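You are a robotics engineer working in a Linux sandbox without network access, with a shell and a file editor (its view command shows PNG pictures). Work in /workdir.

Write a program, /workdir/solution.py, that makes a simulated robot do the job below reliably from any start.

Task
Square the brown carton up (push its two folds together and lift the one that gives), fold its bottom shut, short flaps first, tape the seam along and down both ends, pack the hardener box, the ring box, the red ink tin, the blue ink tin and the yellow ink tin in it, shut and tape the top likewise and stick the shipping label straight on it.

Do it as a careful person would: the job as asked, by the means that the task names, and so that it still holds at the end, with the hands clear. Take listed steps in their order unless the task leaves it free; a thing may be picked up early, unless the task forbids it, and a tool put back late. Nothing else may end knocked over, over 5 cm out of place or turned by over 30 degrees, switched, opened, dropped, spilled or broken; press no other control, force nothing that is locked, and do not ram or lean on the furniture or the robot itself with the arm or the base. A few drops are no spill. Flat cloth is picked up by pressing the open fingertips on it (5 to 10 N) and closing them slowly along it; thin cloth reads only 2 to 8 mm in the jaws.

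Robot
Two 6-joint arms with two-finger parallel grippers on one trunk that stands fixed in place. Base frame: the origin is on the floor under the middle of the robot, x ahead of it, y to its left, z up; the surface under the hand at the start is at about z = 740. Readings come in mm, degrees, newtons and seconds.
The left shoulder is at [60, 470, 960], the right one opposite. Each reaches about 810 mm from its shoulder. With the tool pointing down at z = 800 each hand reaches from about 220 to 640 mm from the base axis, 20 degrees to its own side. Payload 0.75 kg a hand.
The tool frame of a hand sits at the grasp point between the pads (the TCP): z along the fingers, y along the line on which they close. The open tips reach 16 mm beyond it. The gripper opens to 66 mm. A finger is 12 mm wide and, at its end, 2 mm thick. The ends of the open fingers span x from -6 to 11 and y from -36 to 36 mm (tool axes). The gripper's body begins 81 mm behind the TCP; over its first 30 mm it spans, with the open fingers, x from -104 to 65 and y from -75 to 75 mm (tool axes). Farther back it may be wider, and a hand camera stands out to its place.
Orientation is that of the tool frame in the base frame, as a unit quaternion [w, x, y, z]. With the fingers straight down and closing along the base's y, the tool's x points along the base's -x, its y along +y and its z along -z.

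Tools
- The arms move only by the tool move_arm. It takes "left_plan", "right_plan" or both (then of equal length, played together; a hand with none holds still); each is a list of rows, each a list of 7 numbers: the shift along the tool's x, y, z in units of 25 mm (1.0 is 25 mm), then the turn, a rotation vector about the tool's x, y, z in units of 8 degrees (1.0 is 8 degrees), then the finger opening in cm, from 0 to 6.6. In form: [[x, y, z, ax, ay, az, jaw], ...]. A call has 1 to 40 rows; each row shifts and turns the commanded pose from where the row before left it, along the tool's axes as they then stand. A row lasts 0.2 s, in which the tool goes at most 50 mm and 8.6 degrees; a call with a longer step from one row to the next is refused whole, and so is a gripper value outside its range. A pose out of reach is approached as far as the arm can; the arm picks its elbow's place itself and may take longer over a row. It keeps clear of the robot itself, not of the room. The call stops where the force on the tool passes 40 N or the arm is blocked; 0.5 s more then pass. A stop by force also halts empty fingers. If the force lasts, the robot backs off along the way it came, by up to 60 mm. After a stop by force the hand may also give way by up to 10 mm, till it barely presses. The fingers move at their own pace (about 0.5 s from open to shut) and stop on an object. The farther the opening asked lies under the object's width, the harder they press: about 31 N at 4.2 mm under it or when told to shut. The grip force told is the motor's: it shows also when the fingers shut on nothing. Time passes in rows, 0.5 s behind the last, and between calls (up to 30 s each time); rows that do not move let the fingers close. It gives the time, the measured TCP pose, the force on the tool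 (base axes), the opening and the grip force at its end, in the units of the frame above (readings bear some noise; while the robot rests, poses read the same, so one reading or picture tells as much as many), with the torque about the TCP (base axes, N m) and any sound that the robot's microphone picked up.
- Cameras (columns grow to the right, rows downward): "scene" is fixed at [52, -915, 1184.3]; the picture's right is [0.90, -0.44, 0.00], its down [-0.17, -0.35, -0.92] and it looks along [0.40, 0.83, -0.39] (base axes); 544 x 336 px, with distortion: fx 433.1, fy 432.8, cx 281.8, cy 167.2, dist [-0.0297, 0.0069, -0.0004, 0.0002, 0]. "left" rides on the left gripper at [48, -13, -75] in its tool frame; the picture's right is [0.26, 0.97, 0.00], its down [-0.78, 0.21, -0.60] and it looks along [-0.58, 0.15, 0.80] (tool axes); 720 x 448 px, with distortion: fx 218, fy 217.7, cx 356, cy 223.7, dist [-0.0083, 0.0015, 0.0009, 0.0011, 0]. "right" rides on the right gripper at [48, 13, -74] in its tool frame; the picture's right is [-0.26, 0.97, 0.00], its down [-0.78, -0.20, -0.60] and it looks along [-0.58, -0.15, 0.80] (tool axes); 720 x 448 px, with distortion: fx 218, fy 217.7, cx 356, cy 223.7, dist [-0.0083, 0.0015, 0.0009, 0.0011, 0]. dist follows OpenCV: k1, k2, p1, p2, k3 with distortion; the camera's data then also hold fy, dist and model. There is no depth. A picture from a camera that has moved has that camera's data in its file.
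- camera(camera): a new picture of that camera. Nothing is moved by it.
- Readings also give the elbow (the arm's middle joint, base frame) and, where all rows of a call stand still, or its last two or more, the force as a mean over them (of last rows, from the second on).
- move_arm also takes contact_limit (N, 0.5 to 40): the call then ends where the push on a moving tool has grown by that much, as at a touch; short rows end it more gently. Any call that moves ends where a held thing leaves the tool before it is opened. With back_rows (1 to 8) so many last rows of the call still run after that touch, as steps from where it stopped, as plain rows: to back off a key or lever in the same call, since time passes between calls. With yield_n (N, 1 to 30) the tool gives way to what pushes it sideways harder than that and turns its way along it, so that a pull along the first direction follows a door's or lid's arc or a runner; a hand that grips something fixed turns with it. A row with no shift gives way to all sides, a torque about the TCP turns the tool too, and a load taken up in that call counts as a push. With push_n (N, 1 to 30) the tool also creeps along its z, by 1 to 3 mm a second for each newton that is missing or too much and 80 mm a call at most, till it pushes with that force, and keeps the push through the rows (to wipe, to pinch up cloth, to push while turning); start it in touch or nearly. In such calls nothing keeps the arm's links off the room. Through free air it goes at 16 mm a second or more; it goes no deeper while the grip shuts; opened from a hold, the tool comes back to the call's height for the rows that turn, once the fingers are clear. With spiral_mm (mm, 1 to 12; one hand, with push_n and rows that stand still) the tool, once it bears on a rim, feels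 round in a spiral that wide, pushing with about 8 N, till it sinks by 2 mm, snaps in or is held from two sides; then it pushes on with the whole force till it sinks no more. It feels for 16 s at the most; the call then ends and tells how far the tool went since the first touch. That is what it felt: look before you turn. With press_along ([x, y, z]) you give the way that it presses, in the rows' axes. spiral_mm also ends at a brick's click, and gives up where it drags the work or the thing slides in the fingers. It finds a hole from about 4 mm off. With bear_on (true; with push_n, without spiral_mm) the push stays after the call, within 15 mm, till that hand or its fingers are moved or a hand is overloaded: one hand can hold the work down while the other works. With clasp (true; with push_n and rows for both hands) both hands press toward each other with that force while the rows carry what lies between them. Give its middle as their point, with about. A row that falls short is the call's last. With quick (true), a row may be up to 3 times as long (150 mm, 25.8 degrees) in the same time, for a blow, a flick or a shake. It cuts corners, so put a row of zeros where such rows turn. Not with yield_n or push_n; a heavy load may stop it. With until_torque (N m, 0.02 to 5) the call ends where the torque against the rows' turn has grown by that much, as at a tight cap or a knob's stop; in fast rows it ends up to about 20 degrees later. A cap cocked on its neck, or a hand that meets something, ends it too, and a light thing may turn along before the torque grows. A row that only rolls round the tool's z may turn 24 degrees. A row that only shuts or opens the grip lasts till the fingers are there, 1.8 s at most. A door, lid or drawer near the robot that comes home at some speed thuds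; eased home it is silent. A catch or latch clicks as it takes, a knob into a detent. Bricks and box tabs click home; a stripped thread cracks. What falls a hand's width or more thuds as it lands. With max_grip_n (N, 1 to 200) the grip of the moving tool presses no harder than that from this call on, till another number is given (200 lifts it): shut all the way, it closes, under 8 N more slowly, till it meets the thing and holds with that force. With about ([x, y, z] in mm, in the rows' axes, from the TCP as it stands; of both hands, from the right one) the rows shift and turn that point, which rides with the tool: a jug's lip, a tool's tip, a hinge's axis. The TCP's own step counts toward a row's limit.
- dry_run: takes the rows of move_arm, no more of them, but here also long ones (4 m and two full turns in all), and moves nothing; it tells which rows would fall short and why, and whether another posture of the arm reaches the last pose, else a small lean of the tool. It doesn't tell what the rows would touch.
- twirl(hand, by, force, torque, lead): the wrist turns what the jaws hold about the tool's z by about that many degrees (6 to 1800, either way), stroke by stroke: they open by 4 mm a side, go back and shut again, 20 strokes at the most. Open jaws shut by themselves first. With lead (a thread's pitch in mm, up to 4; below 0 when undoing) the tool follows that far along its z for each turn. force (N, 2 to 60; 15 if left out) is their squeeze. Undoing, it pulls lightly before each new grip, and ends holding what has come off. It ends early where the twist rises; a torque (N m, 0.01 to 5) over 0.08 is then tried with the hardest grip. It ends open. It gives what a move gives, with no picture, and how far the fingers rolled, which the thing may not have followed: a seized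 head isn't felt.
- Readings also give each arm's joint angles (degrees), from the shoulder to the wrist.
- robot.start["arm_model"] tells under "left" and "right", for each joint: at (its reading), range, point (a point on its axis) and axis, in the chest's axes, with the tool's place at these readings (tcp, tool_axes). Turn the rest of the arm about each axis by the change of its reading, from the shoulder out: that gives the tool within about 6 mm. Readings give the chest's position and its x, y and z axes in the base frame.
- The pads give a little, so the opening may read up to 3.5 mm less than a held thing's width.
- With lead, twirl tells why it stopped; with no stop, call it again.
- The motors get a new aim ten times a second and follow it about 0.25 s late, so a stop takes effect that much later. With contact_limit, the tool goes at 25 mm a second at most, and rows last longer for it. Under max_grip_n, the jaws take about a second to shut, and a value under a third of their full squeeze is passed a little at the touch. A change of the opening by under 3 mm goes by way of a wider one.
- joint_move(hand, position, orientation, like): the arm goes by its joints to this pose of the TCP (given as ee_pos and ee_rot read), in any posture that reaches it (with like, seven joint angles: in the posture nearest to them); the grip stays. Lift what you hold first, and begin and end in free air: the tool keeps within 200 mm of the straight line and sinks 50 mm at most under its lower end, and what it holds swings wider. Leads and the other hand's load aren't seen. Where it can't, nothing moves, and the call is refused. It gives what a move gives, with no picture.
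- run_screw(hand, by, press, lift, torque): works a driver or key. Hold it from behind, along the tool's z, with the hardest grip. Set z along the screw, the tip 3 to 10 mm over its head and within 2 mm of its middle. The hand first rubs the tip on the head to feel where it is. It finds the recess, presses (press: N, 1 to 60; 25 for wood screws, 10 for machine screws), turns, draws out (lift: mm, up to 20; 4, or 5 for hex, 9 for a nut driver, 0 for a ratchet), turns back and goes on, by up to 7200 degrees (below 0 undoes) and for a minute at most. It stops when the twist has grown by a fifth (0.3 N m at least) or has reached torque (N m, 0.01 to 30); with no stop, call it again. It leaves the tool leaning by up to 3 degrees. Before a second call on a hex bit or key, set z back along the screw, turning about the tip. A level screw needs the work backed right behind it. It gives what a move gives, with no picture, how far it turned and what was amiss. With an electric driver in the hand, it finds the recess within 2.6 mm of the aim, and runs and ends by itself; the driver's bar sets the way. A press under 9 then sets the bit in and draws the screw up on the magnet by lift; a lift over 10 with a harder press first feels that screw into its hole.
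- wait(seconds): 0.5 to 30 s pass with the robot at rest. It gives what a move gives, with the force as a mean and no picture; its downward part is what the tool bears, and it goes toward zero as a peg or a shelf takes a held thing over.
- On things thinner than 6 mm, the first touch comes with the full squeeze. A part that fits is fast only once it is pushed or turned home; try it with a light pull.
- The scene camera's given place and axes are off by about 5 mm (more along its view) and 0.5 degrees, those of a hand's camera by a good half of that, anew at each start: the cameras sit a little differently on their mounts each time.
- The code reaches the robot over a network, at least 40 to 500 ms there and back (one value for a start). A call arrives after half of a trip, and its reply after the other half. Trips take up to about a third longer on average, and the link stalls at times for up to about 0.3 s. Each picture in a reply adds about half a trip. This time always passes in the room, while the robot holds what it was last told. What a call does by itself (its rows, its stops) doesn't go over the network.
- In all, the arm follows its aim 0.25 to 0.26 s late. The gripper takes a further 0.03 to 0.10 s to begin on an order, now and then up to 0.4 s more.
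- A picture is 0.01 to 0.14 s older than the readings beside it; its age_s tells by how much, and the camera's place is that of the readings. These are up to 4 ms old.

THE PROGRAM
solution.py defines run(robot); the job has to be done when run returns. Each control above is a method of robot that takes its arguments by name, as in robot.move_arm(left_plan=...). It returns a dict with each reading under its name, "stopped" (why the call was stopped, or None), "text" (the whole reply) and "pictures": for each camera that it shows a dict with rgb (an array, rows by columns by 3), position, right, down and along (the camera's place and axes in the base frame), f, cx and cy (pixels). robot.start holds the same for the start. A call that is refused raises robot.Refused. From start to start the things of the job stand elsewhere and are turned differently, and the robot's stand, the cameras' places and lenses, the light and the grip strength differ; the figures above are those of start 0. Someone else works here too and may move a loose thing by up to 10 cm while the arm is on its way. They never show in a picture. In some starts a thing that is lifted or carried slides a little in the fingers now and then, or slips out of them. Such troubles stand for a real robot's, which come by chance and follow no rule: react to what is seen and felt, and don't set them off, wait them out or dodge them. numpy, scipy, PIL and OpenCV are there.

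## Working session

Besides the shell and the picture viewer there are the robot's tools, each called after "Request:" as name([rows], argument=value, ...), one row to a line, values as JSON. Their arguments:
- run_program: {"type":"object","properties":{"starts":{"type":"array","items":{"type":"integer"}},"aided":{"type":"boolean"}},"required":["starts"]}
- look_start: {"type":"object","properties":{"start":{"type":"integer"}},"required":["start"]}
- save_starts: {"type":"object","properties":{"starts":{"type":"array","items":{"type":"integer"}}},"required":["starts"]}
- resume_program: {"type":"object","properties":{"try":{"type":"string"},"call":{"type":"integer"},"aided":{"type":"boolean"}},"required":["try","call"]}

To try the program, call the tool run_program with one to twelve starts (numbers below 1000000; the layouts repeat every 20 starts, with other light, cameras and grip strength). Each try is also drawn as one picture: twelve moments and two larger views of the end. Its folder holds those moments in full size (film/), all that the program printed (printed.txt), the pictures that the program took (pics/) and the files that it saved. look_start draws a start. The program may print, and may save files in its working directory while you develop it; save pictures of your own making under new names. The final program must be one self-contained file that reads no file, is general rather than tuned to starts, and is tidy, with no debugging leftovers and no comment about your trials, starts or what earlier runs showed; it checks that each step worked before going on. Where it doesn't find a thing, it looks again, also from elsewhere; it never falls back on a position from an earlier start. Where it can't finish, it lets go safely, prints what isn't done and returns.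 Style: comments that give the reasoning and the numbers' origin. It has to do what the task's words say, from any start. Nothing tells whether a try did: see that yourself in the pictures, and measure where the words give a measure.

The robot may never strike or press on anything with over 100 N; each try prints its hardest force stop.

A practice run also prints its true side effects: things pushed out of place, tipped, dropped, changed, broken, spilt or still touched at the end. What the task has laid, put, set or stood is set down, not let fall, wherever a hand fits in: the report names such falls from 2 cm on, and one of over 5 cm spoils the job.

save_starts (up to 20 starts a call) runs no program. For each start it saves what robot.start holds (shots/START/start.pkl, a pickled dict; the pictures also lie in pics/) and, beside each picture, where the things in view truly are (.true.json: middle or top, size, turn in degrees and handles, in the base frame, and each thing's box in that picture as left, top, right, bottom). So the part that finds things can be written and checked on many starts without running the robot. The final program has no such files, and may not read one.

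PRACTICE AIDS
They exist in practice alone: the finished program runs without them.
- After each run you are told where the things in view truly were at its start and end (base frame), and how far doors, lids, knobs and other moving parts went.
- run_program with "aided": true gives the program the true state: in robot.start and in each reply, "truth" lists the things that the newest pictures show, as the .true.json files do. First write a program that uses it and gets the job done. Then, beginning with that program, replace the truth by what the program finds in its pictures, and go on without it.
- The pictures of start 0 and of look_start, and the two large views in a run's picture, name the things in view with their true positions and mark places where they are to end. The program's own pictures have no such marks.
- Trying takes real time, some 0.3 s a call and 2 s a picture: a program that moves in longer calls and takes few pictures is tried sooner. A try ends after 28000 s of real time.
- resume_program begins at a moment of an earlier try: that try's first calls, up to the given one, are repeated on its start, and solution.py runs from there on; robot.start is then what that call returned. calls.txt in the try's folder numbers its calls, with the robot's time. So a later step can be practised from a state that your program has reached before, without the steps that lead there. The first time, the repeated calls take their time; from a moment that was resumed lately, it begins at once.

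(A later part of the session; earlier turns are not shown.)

```bash
cd /workdir; ls; wc -l src/*.py exp/*.py tools/*.py
```

```text
__pycache__
build.sh
exp
pics
runs
shots
solution.py
src
start0
tmp
tools
  170 src/a_geom.py
  232 src/b_robot.py
   97 src/c_view.py
  162 src/d_room.py
  113 src/dev.py
   41 src/e_carton.py
   28 exp/e1.py
   12 exp/e10.py
   22 exp/e11.py
   16 exp/e12.py
   18 exp/e13.py
   39 exp/e14.py
   39 exp/e15.py
    8 exp/e16.py
    9 exp/e17.py
   18 exp/e18.py
   33 exp/e19.py
   39 exp/e2.py
   19 exp/e20.py
   17 exp/e21.py
   42 exp/e22.py
   41 exp/e23.py
   18 exp/e24.py
   27 exp/e25.py
   15 exp/e26.py
   20 exp/e27.py
   16 exp/e28.py
   16 exp/e29.py
   21 exp/e3.py
   25 exp/e4.py
   29 exp/e5.py
   16 exp/e6.py
   21 exp/e7.py
   28 exp/e8.py
   23 exp/e9.py
   12 exp/s1.py
   45 tools/lib.py
   31 tools/mock.py
   20 tools/mont.py
 1598 total
```

```bash
cd /workdir; cat src/a_geom.py src/b_robot.py
```

```text
import cv2
import numpy as np
from scipy.optimize import least_squares
from scipy.spatial.transform import Rotation

# ----------------------------------------------------------------------------------------------
# Geometry. Lengths are in mm, angles in degrees, in the robot's base frame unless said otherwise.
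# ----------------------------------------------------------------------------------------------

X, Y, Z = np.eye(3)
TABLE = 740.0


def vec(*numbers):
    return np.array(numbers, float)


def unit(v):
    v = np.asarray(v, float)
    return v / np.linalg.norm(v)


def rot(axis, degrees):
    return Rotation.from_rotvec(unit(axis) * np.radians(degrees)).as_matrix()


def rotvec(R):
    return np.degrees(Rotation.from_matrix(R).as_rotvec())


def from_rotvec(degrees):
    return Rotation.from_rotvec(np.radians(degrees)).as_matrix()


def cos(degrees):
    return np.cos(np.radians(degrees))


def sin(degrees):
    return np.sin(np.radians(degrees))


def atan2(y, x):
    return np.degrees(np.arctan2(y, x))


def rot_x(a):
    c, s = cos(a), sin(a)
    return np.array([[1, 0, 0], [0, c, -s], [0, s, c]])


def rot_y(a):
    c, s = cos(a), sin(a)
    return np.array([[c, 0, s], [0, 1, 0], [-s, 0, c]])


def rot_z(a):
    c, s = cos(a), sin(a)
    return np.array([[c, -s, 0], [s, c, 0], [0, 0, 1]])


def wrap(degrees, period=360.0):
    return (degrees + period / 2) % period - period / 2


def heading(degrees):
    return vec(cos(degrees), sin(degrees), 0)


def axes(z, x):
    """The orientation whose z is `z` and whose x lies as near to `x` as it can."""
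    z = unit(z)
    x = unit(np.asarray(x, float) - z * np.dot(x, z))
    return np.column_stack([x, np.cross(z, x), z])


class Pose:
    """A rigid frame: position p and rotation matrix R."""

    def __init__(self, p=(0, 0, 0), R=np.eye(3)):
        self.p = np.array(p, float)
        self.R = np.array(R, float)

    def __matmul__(self, other):
        if isinstance(other, Pose):
            return Pose(self.p + self.R @ other.p, self.R @ other.R)
        return np.asarray(other, float) @ self.R.T + self.p

    def inv(self):
        return Pose(-self.R.T @ self.p, self.R.T)

    def moved(self, shift):
        return Pose(self.p + shift, self.R)

    def ahead(self, mm):
        """Shifted along its own z: for a tool, along the fingers."""
        return Pose(self.p + mm * self.R[:, 2], self.R)

    def turned(self, R, about=None):
        about = self.p if about is None else about
        return Pose(about + R @ (self.p - about), R @ self.R)

    def toward(self, other, part):
        return Pose(self.p + part * (other.p - self.p),
                    self.R @ from_rotvec(part * rotvec(self.R.T @ other.R)))

    @property
    def yaw(self):
        return atan2(self.R[1, 0], self.R[0, 0])


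# Link lengths and joint ranges, as robot.start["arm_model"] gives them (its third joint is rigid).
UPPER_ARM = vec(59.55, 0, 300)
FOREARM = 300.0
HAND = 199.8
JOINT_MIN = vec(-175, -104, 2, -175, -105, -175)
JOINT_MAX = vec(175, 70, 178, 175, 126, 175)
SHOULDER = {"left": vec(60, 470, 960), "right": vec(60, -470, 960)}
MIRROR = {"left": -1.0, "right": 1.0}


def chain(side, q):
    """Tool pose, and a point on each joint's axis with that axis, at joint angles q."""
    s = MIRROR[side]
    R0 = rot_z(s * q[0])
    R1 = R0 @ rot_y(q[1])
    R2 = R1 @ rot_y(q[2])
    R3 = R2 @ rot_z(s * q[3])
    R5 = R3 @ rot_y(q[4]) @ rot_z(s * q[5])
    elbow = SHOULDER[side] + R1 @ UPPER_ARM
    wrist = elbow + FOREARM * R2[:, 2]
    points = np.array([SHOULDER[side], SHOULDER[side], elbow, wrist, wrist, wrist])
    joint_axes = np.array([s * Z, R0[:, 1], R0[:, 1], s * R2[:, 2], R3[:, 1], s * R5[:, 2]])
    return Pose(wrist + HAND * R5[:, 2], R5), points, joint_axes


def forward(side, q):
    return chain(side, q)[0]


def jacobian(side, q):
    """Rows: the TCP's velocity (m) and spin per radian of each joint."""
    tool, points, joint_axes = chain(side, q)
    return np.vstack([np.cross(joint_axes, (tool.p - points) / 1000).T, joint_axes.T])


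def inverse(side, pose, near=None):
    """Joint angles for a tool pose, elbow up. Of the two wrist postures it gives the one nearest
    to `near`, or the one with the wrist bent forward. Out of reach, the arm is stretched."""
    s = MIRROR[side]
    w = pose.p - HAND * pose.R[:, 2] - SHOULDER[side]
    bearing = atan2(w[1], w[0])
    upper, offset = np.linalg.norm(UPPER_ARM), atan2(UPPER_ARM[0], UPPER_ARM[2])
    bend = np.degrees(np.arccos(np.clip(
        (w @ w - upper ** 2 - FOREARM ** 2) / (2 * upper * FOREARM), -1, 1)))
    lean = atan2(np.hypot(w[0], w[1]), w[2]) - atan2(FOREARM * sin(bend), upper + FOREARM * cos(bend))
    arm = [s * bearing, lean - offset, bend + offset]
    M = (rot_z(bearing) @ rot_y(lean + bend)).T @ pose.R
    roll, pitch = atan2(M[1, 2], M[0, 2]), atan2(np.hypot(M[0, 2], M[1, 2]), M[2, 2])
    spin = atan2(M[2, 1], -M[2, 0])
    postures = [vec(*arm, s * roll, pitch, s * spin),
                vec(*arm, wrap(s * roll + 180), -pitch, wrap(s * spin + 180))]
    if near is None:
        return postures[0]
    return min(postures, key=lambda q: np.abs(wrap(q - near)).sum())


def joint_margin(q):
    """Degrees to the nearest joint limit; the elbow's is where the arm is stretched (11.2)."""
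    return min((q - JOINT_MIN).min(), (JOINT_MAX - q).min(), q[2] - 12.0)


# ----------------------------------------------------------------------------------------------
# The arms
# ----------------------------------------------------------------------------------------------

SIDES = ("left", "right")
OPEN = 66.0
TIP = 16.0                      # the fingertips lie this far beyond the TCP
DOWN = axes(-Z, -X)

# A joint stops short of its command by its friction (degrees, from command minus reading in slow
# free moves); the two lifting joints also hang a little below it.
FRICTION = vec(0.22, 0.6, 0.52, 0.15, 0.12, 0.35)
DROOP = vec(0, -0.2, -0.1, 0, 0, 0)
# Degrees that a joint gives per N m (command minus reading against the force, pushing on things).
COMPLIANCE = vec(0.75, 0.28, 0.25, 0.55, 0.33, 3.0)


class Trouble(Exception):
    """A step could not be done."""


def gravity_torques(side, q):
    """N m about each joint from the weight of three links of about 0.8 kg."""
    tool, points, joint_axes = chain(side, q)
    shoulder, elbow, wrist = points[1:4]
    middles = [(1, shoulder + 0.72 * (elbow - shoulder)), (2, elbow + 0.62 * (wrist - elbow)),
               (5, wrist + 0.5 * (tool.p - wrist))]
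    torques = np.zeros(6)
    for last, middle in middles:
        about = (np.cross((middle - points) / 1000, -8.0 * Z) * joint_axes).sum(1)
        torques[:last + 1] += about[:last + 1]
    return torques


class Arm:
    """One arm. `pose` and `goal` are where the tool truly is and is meant to be; `aim` is the
    pose that the robot has been commanded, which leads the goal by the friction and by `bias`."""

    def __init__(self, side, reply):
        self.side = side
        self.offsets = np.zeros(6)          # true joint angle minus reading
        self.sag = np.zeros(6)              # the same, per N m of the arm's weight
        self.bias = np.zeros(6)
        self.lead = np.zeros(6)
        self.touch_point = TIP * Z          # where the tool touches the work (tool frame)
        self.load, self.load_point = 0.0, np.zeros(3)
        self.held = None                    # balls round what the hand holds (tool frame)
        self.jaw = OPEN
        self.read(reply)
        self.restart()

    def read(self, reply):
        s = self.side
        self.q = np.delete(np.array(reply[s + "_joint angles"], float), 2)
        self.force = np.array(reply.get(s + "_mean force", reply[s + "_wrist_force"]), float)
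        self.width = reply[s + "_width"]

    def restart(self):
        """After a stop the robot takes the measured pose as its command."""
        self.goal_q = self.q.copy()
        self.push = np.zeros(3)
        self.aim = forward(self.side, self.q)

    def error(self, q):
        return self.offsets + self.sag * gravity_torques(self.side, q)

    @property
    def pose(self):
        return forward(self.side, self.q + self.error(self.q))

    @property
    def goal(self):
        return forward(self.side, self.goal_q + self.error(self.goal_q))

    def joints_for(self, pose, near=None):
        q = inverse(self.side, pose, near)
        return q - self.error(q)

    def give(self, q, force, at):
        """How far the joints give when the tool's point `at` pushes with a force."""
        lever = forward(self.side, q).R @ at / 1000
        return COMPLIANCE * (jacobian(self.side, q).T @ np.r_[force, np.cross(lever, force)])

    def shortfall(self):
        """What the touch point lacks of its goal (mm), and the push that would make up for it."""
        lack = self.goal @ self.touch_point - self.pose @ self.touch_point
        here = forward(self.side, self.q) @ self.touch_point
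        yields = np.column_stack([forward(self.side, self.q + self.give(self.q, force, self.touch_point))
                                  @ self.touch_point - here for force in (X, Y, Z)])
        # The added 1 mm/N keeps the push small along a stretched arm, which hardly yields.
        return lack, np.linalg.solve(yields + np.eye(3), lack)

    def row_to(self, q, push):
        """The row that takes the command on to joint angles q, pushing with a force."""
        self.lead = np.clip(self.lead + 4 * (q - self.goal_q), -FRICTION, FRICTION)
        self.goal_q, self.push = q, push
        ahead = (self.lead + DROOP + self.bias + self.give(q, push, self.touch_point)
                 + self.give(q, self.load * Z, self.load_point))
        step = self.aim.inv() @ forward(self.side, q + ahead)
        step = Pose().toward(step, 1 / max(1, np.linalg.norm(step.p) / 49, np.linalg.norm(rotvec(step.R)) / 8.5))
        self.aim = self.aim @ step
        return [*map(float, step.p / 25), *map(float, rotvec(step.R) / 8), self.jaw / 10]


class Press(Pose):
    """A goal at which the tool also pushes with a force (N, base axes)."""

    def __init__(self, pose, force):
        super().__init__(pose.p, pose.R)
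        self.force = np.array(force, float)


class Swing:
    """A goal that is reached by turning the joints evenly, not along a straight line."""

    def __init__(self, pose, near=None):
        self.pose, self.near = pose, near


class Rig:
    def __init__(self, robot):
        self.robot = robot
        self.arms = {side: Arm(side, robot.start) for side in SIDES}
        self.left, self.right = self.arms["left"], self.arms["right"]
        self.mounts = {camera: Pose() for camera in (*SIDES, "scene")}      # true pose in the told one
        self.heard = ""

    def leg(self, arm, q, goal, count):
        """Joint angles of `count` rows from q to a goal."""
        parts = np.arange(1, count + 1) / count
        if isinstance(goal, Swing):
            goal = arm.joints_for(goal.pose, goal.near)
        if not isinstance(goal, Pose):
            return [q + part * (goal - q) for part in parts]
        start, track = forward(arm.side, q + arm.error(q)), []
        for part in parts:
            q = arm.joints_for(start.toward(goal, part), q)
            track.append(q)
        return track

    def move(self, left=None, right=None, step=36.0, turn=6.5, **options):
        """Take one or both hands through their goals together, by at most `step` mm and `turn`
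        degrees a row (the rest up to the robot's 50 mm and 8.6 degrees is for the friction lead).
        Gives the reason if the robot stopped on the way."""
        ways = {self.arms[s]: w if isinstance(w, list) else [w]
                for s, w in zip(SIDES, (left, right)) if w is not None}
        tracks = {arm: [(arm.goal_q, arm.push)] for arm in ways}
        for k in range(max(map(len, ways.values()))):
            goals = {arm: way[min(k, len(way) - 1)] for arm, way in ways.items()}
            pushes = {arm: getattr(goal, "force", np.zeros(3)) for arm, goal in goals.items()}
            count = int(1 + max(np.linalg.norm(pushes[arm] - tracks[arm][-1][1]) for arm in ways) // 5)
            while True:
                legs = {arm: self.leg(arm, tracks[arm][-1][0], goals[arm], count) for arm in ways}
                excess = 0.0
                for arm, leg in legs.items():
                    poses = [forward(arm.side, q) for q in [tracks[arm][-1][0]] + leg]
                    for a, b in zip(poses, poses[1:]):
                        excess = max(excess, np.linalg.norm(b.p - a.p) / step,
                                     np.linalg.norm(rotvec(a.R.T @ b.R)) / turn)
                if excess <= 1.02:
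                    break
                count = max(count + 1, int(count * excess))
            for arm, leg in legs.items():
                tracks[arm] += zip(leg, np.linspace(tracks[arm][-1][1], pushes[arm], count + 1)[1:])
        for arm, track in tracks.items():
            worst = min((q for q, _ in track[1:]), key=joint_margin)
            if joint_margin(worst) < 0.5:
                raise Trouble(f"the {arm.side} arm does not reach {forward(arm.side, worst).p.round()} ({worst.round()})")
        for first in range(1, len(next(iter(tracks.values()))), 40):
            stopped = self.send({arm: track[first:first + 40] for arm, track in tracks.items()}, options)
            if stopped:
                return stopped
        return None

    def work(self, limit=8.0, within=5.0, step=10.0, **ways):
        """Like move, against work that resists: the arms yield by up to 7 mm a newton, so after
        each goal they push harder, by `limit` N at most, toward what they lack of it."""
        extra = {side: np.zeros(3) for side in ways}
        for goals in zip(*ways.values()):
            for _ in range(3):
                self.move(step=step, **{side: Press(goal, getattr(goal, "force", 0) + extra[side])
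                                        for side, goal in zip(ways, goals)})
                worst = 0.0
                for side in ways:
                    lack, push = self.arms[side].shortfall()
                    worst = max(worst, np.linalg.norm(lack))
                    extra[side] += 0.9 * push
                    extra[side] /= max(1, np.linalg.norm(extra[side]) / limit)
                print("   work", worst, extra)
                if worst < within:
                    break
        return worst

    def send(self, tracks, options):
        plans = {arm.side + "_plan": [arm.row_to(*row) for row in track] for arm, track in tracks.items()}
        reply = self.robot.move_arm(**plans, **options)
        for arm in self.arms.values():
            arm.read(reply)
        self.heard += str(reply.get("heard", ""))
        stopped = reply["stopped"] or ("out of reach" if "out of reach" in reply["text"] else None)
        if stopped:
            for arm in self.arms.values():
                arm.restart()
        return stopped

    def stay(self, arm, rows=1, **options):
        return self.send({arm: [(arm.goal_q, arm.push)] * rows}, options)

    def settle(self, *arms, within=2.0, tries=2):
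        """In free air: make up for what the joints still lack of their goal."""
        for _ in range(tries):
            off = [arm for arm in arms if np.linalg.norm(arm.pose.p - arm.goal.p) > within
                   or np.abs(arm.q - arm.goal_q).max() > 0.4 * within]
            if not off:
                return
            tracks = {}
            for arm in off:
                lack = arm.goal_q - arm.q
                arm.bias += 0.6 * np.clip(lack, -4, 4)
                tracks[arm] = [(arm.q + lack / 2, arm.push), (arm.goal_q, arm.push)]
                arm.goal_q = arm.q
            self.send(tracks, {})

    def grip(self, arm, opening, **options):
        arm.jaw = opening
        self.stay(arm, **options)
        return arm.width

    def look(self, camera):
        return View(self, camera, self.robot.camera(camera=camera)["pictures"][camera])
```

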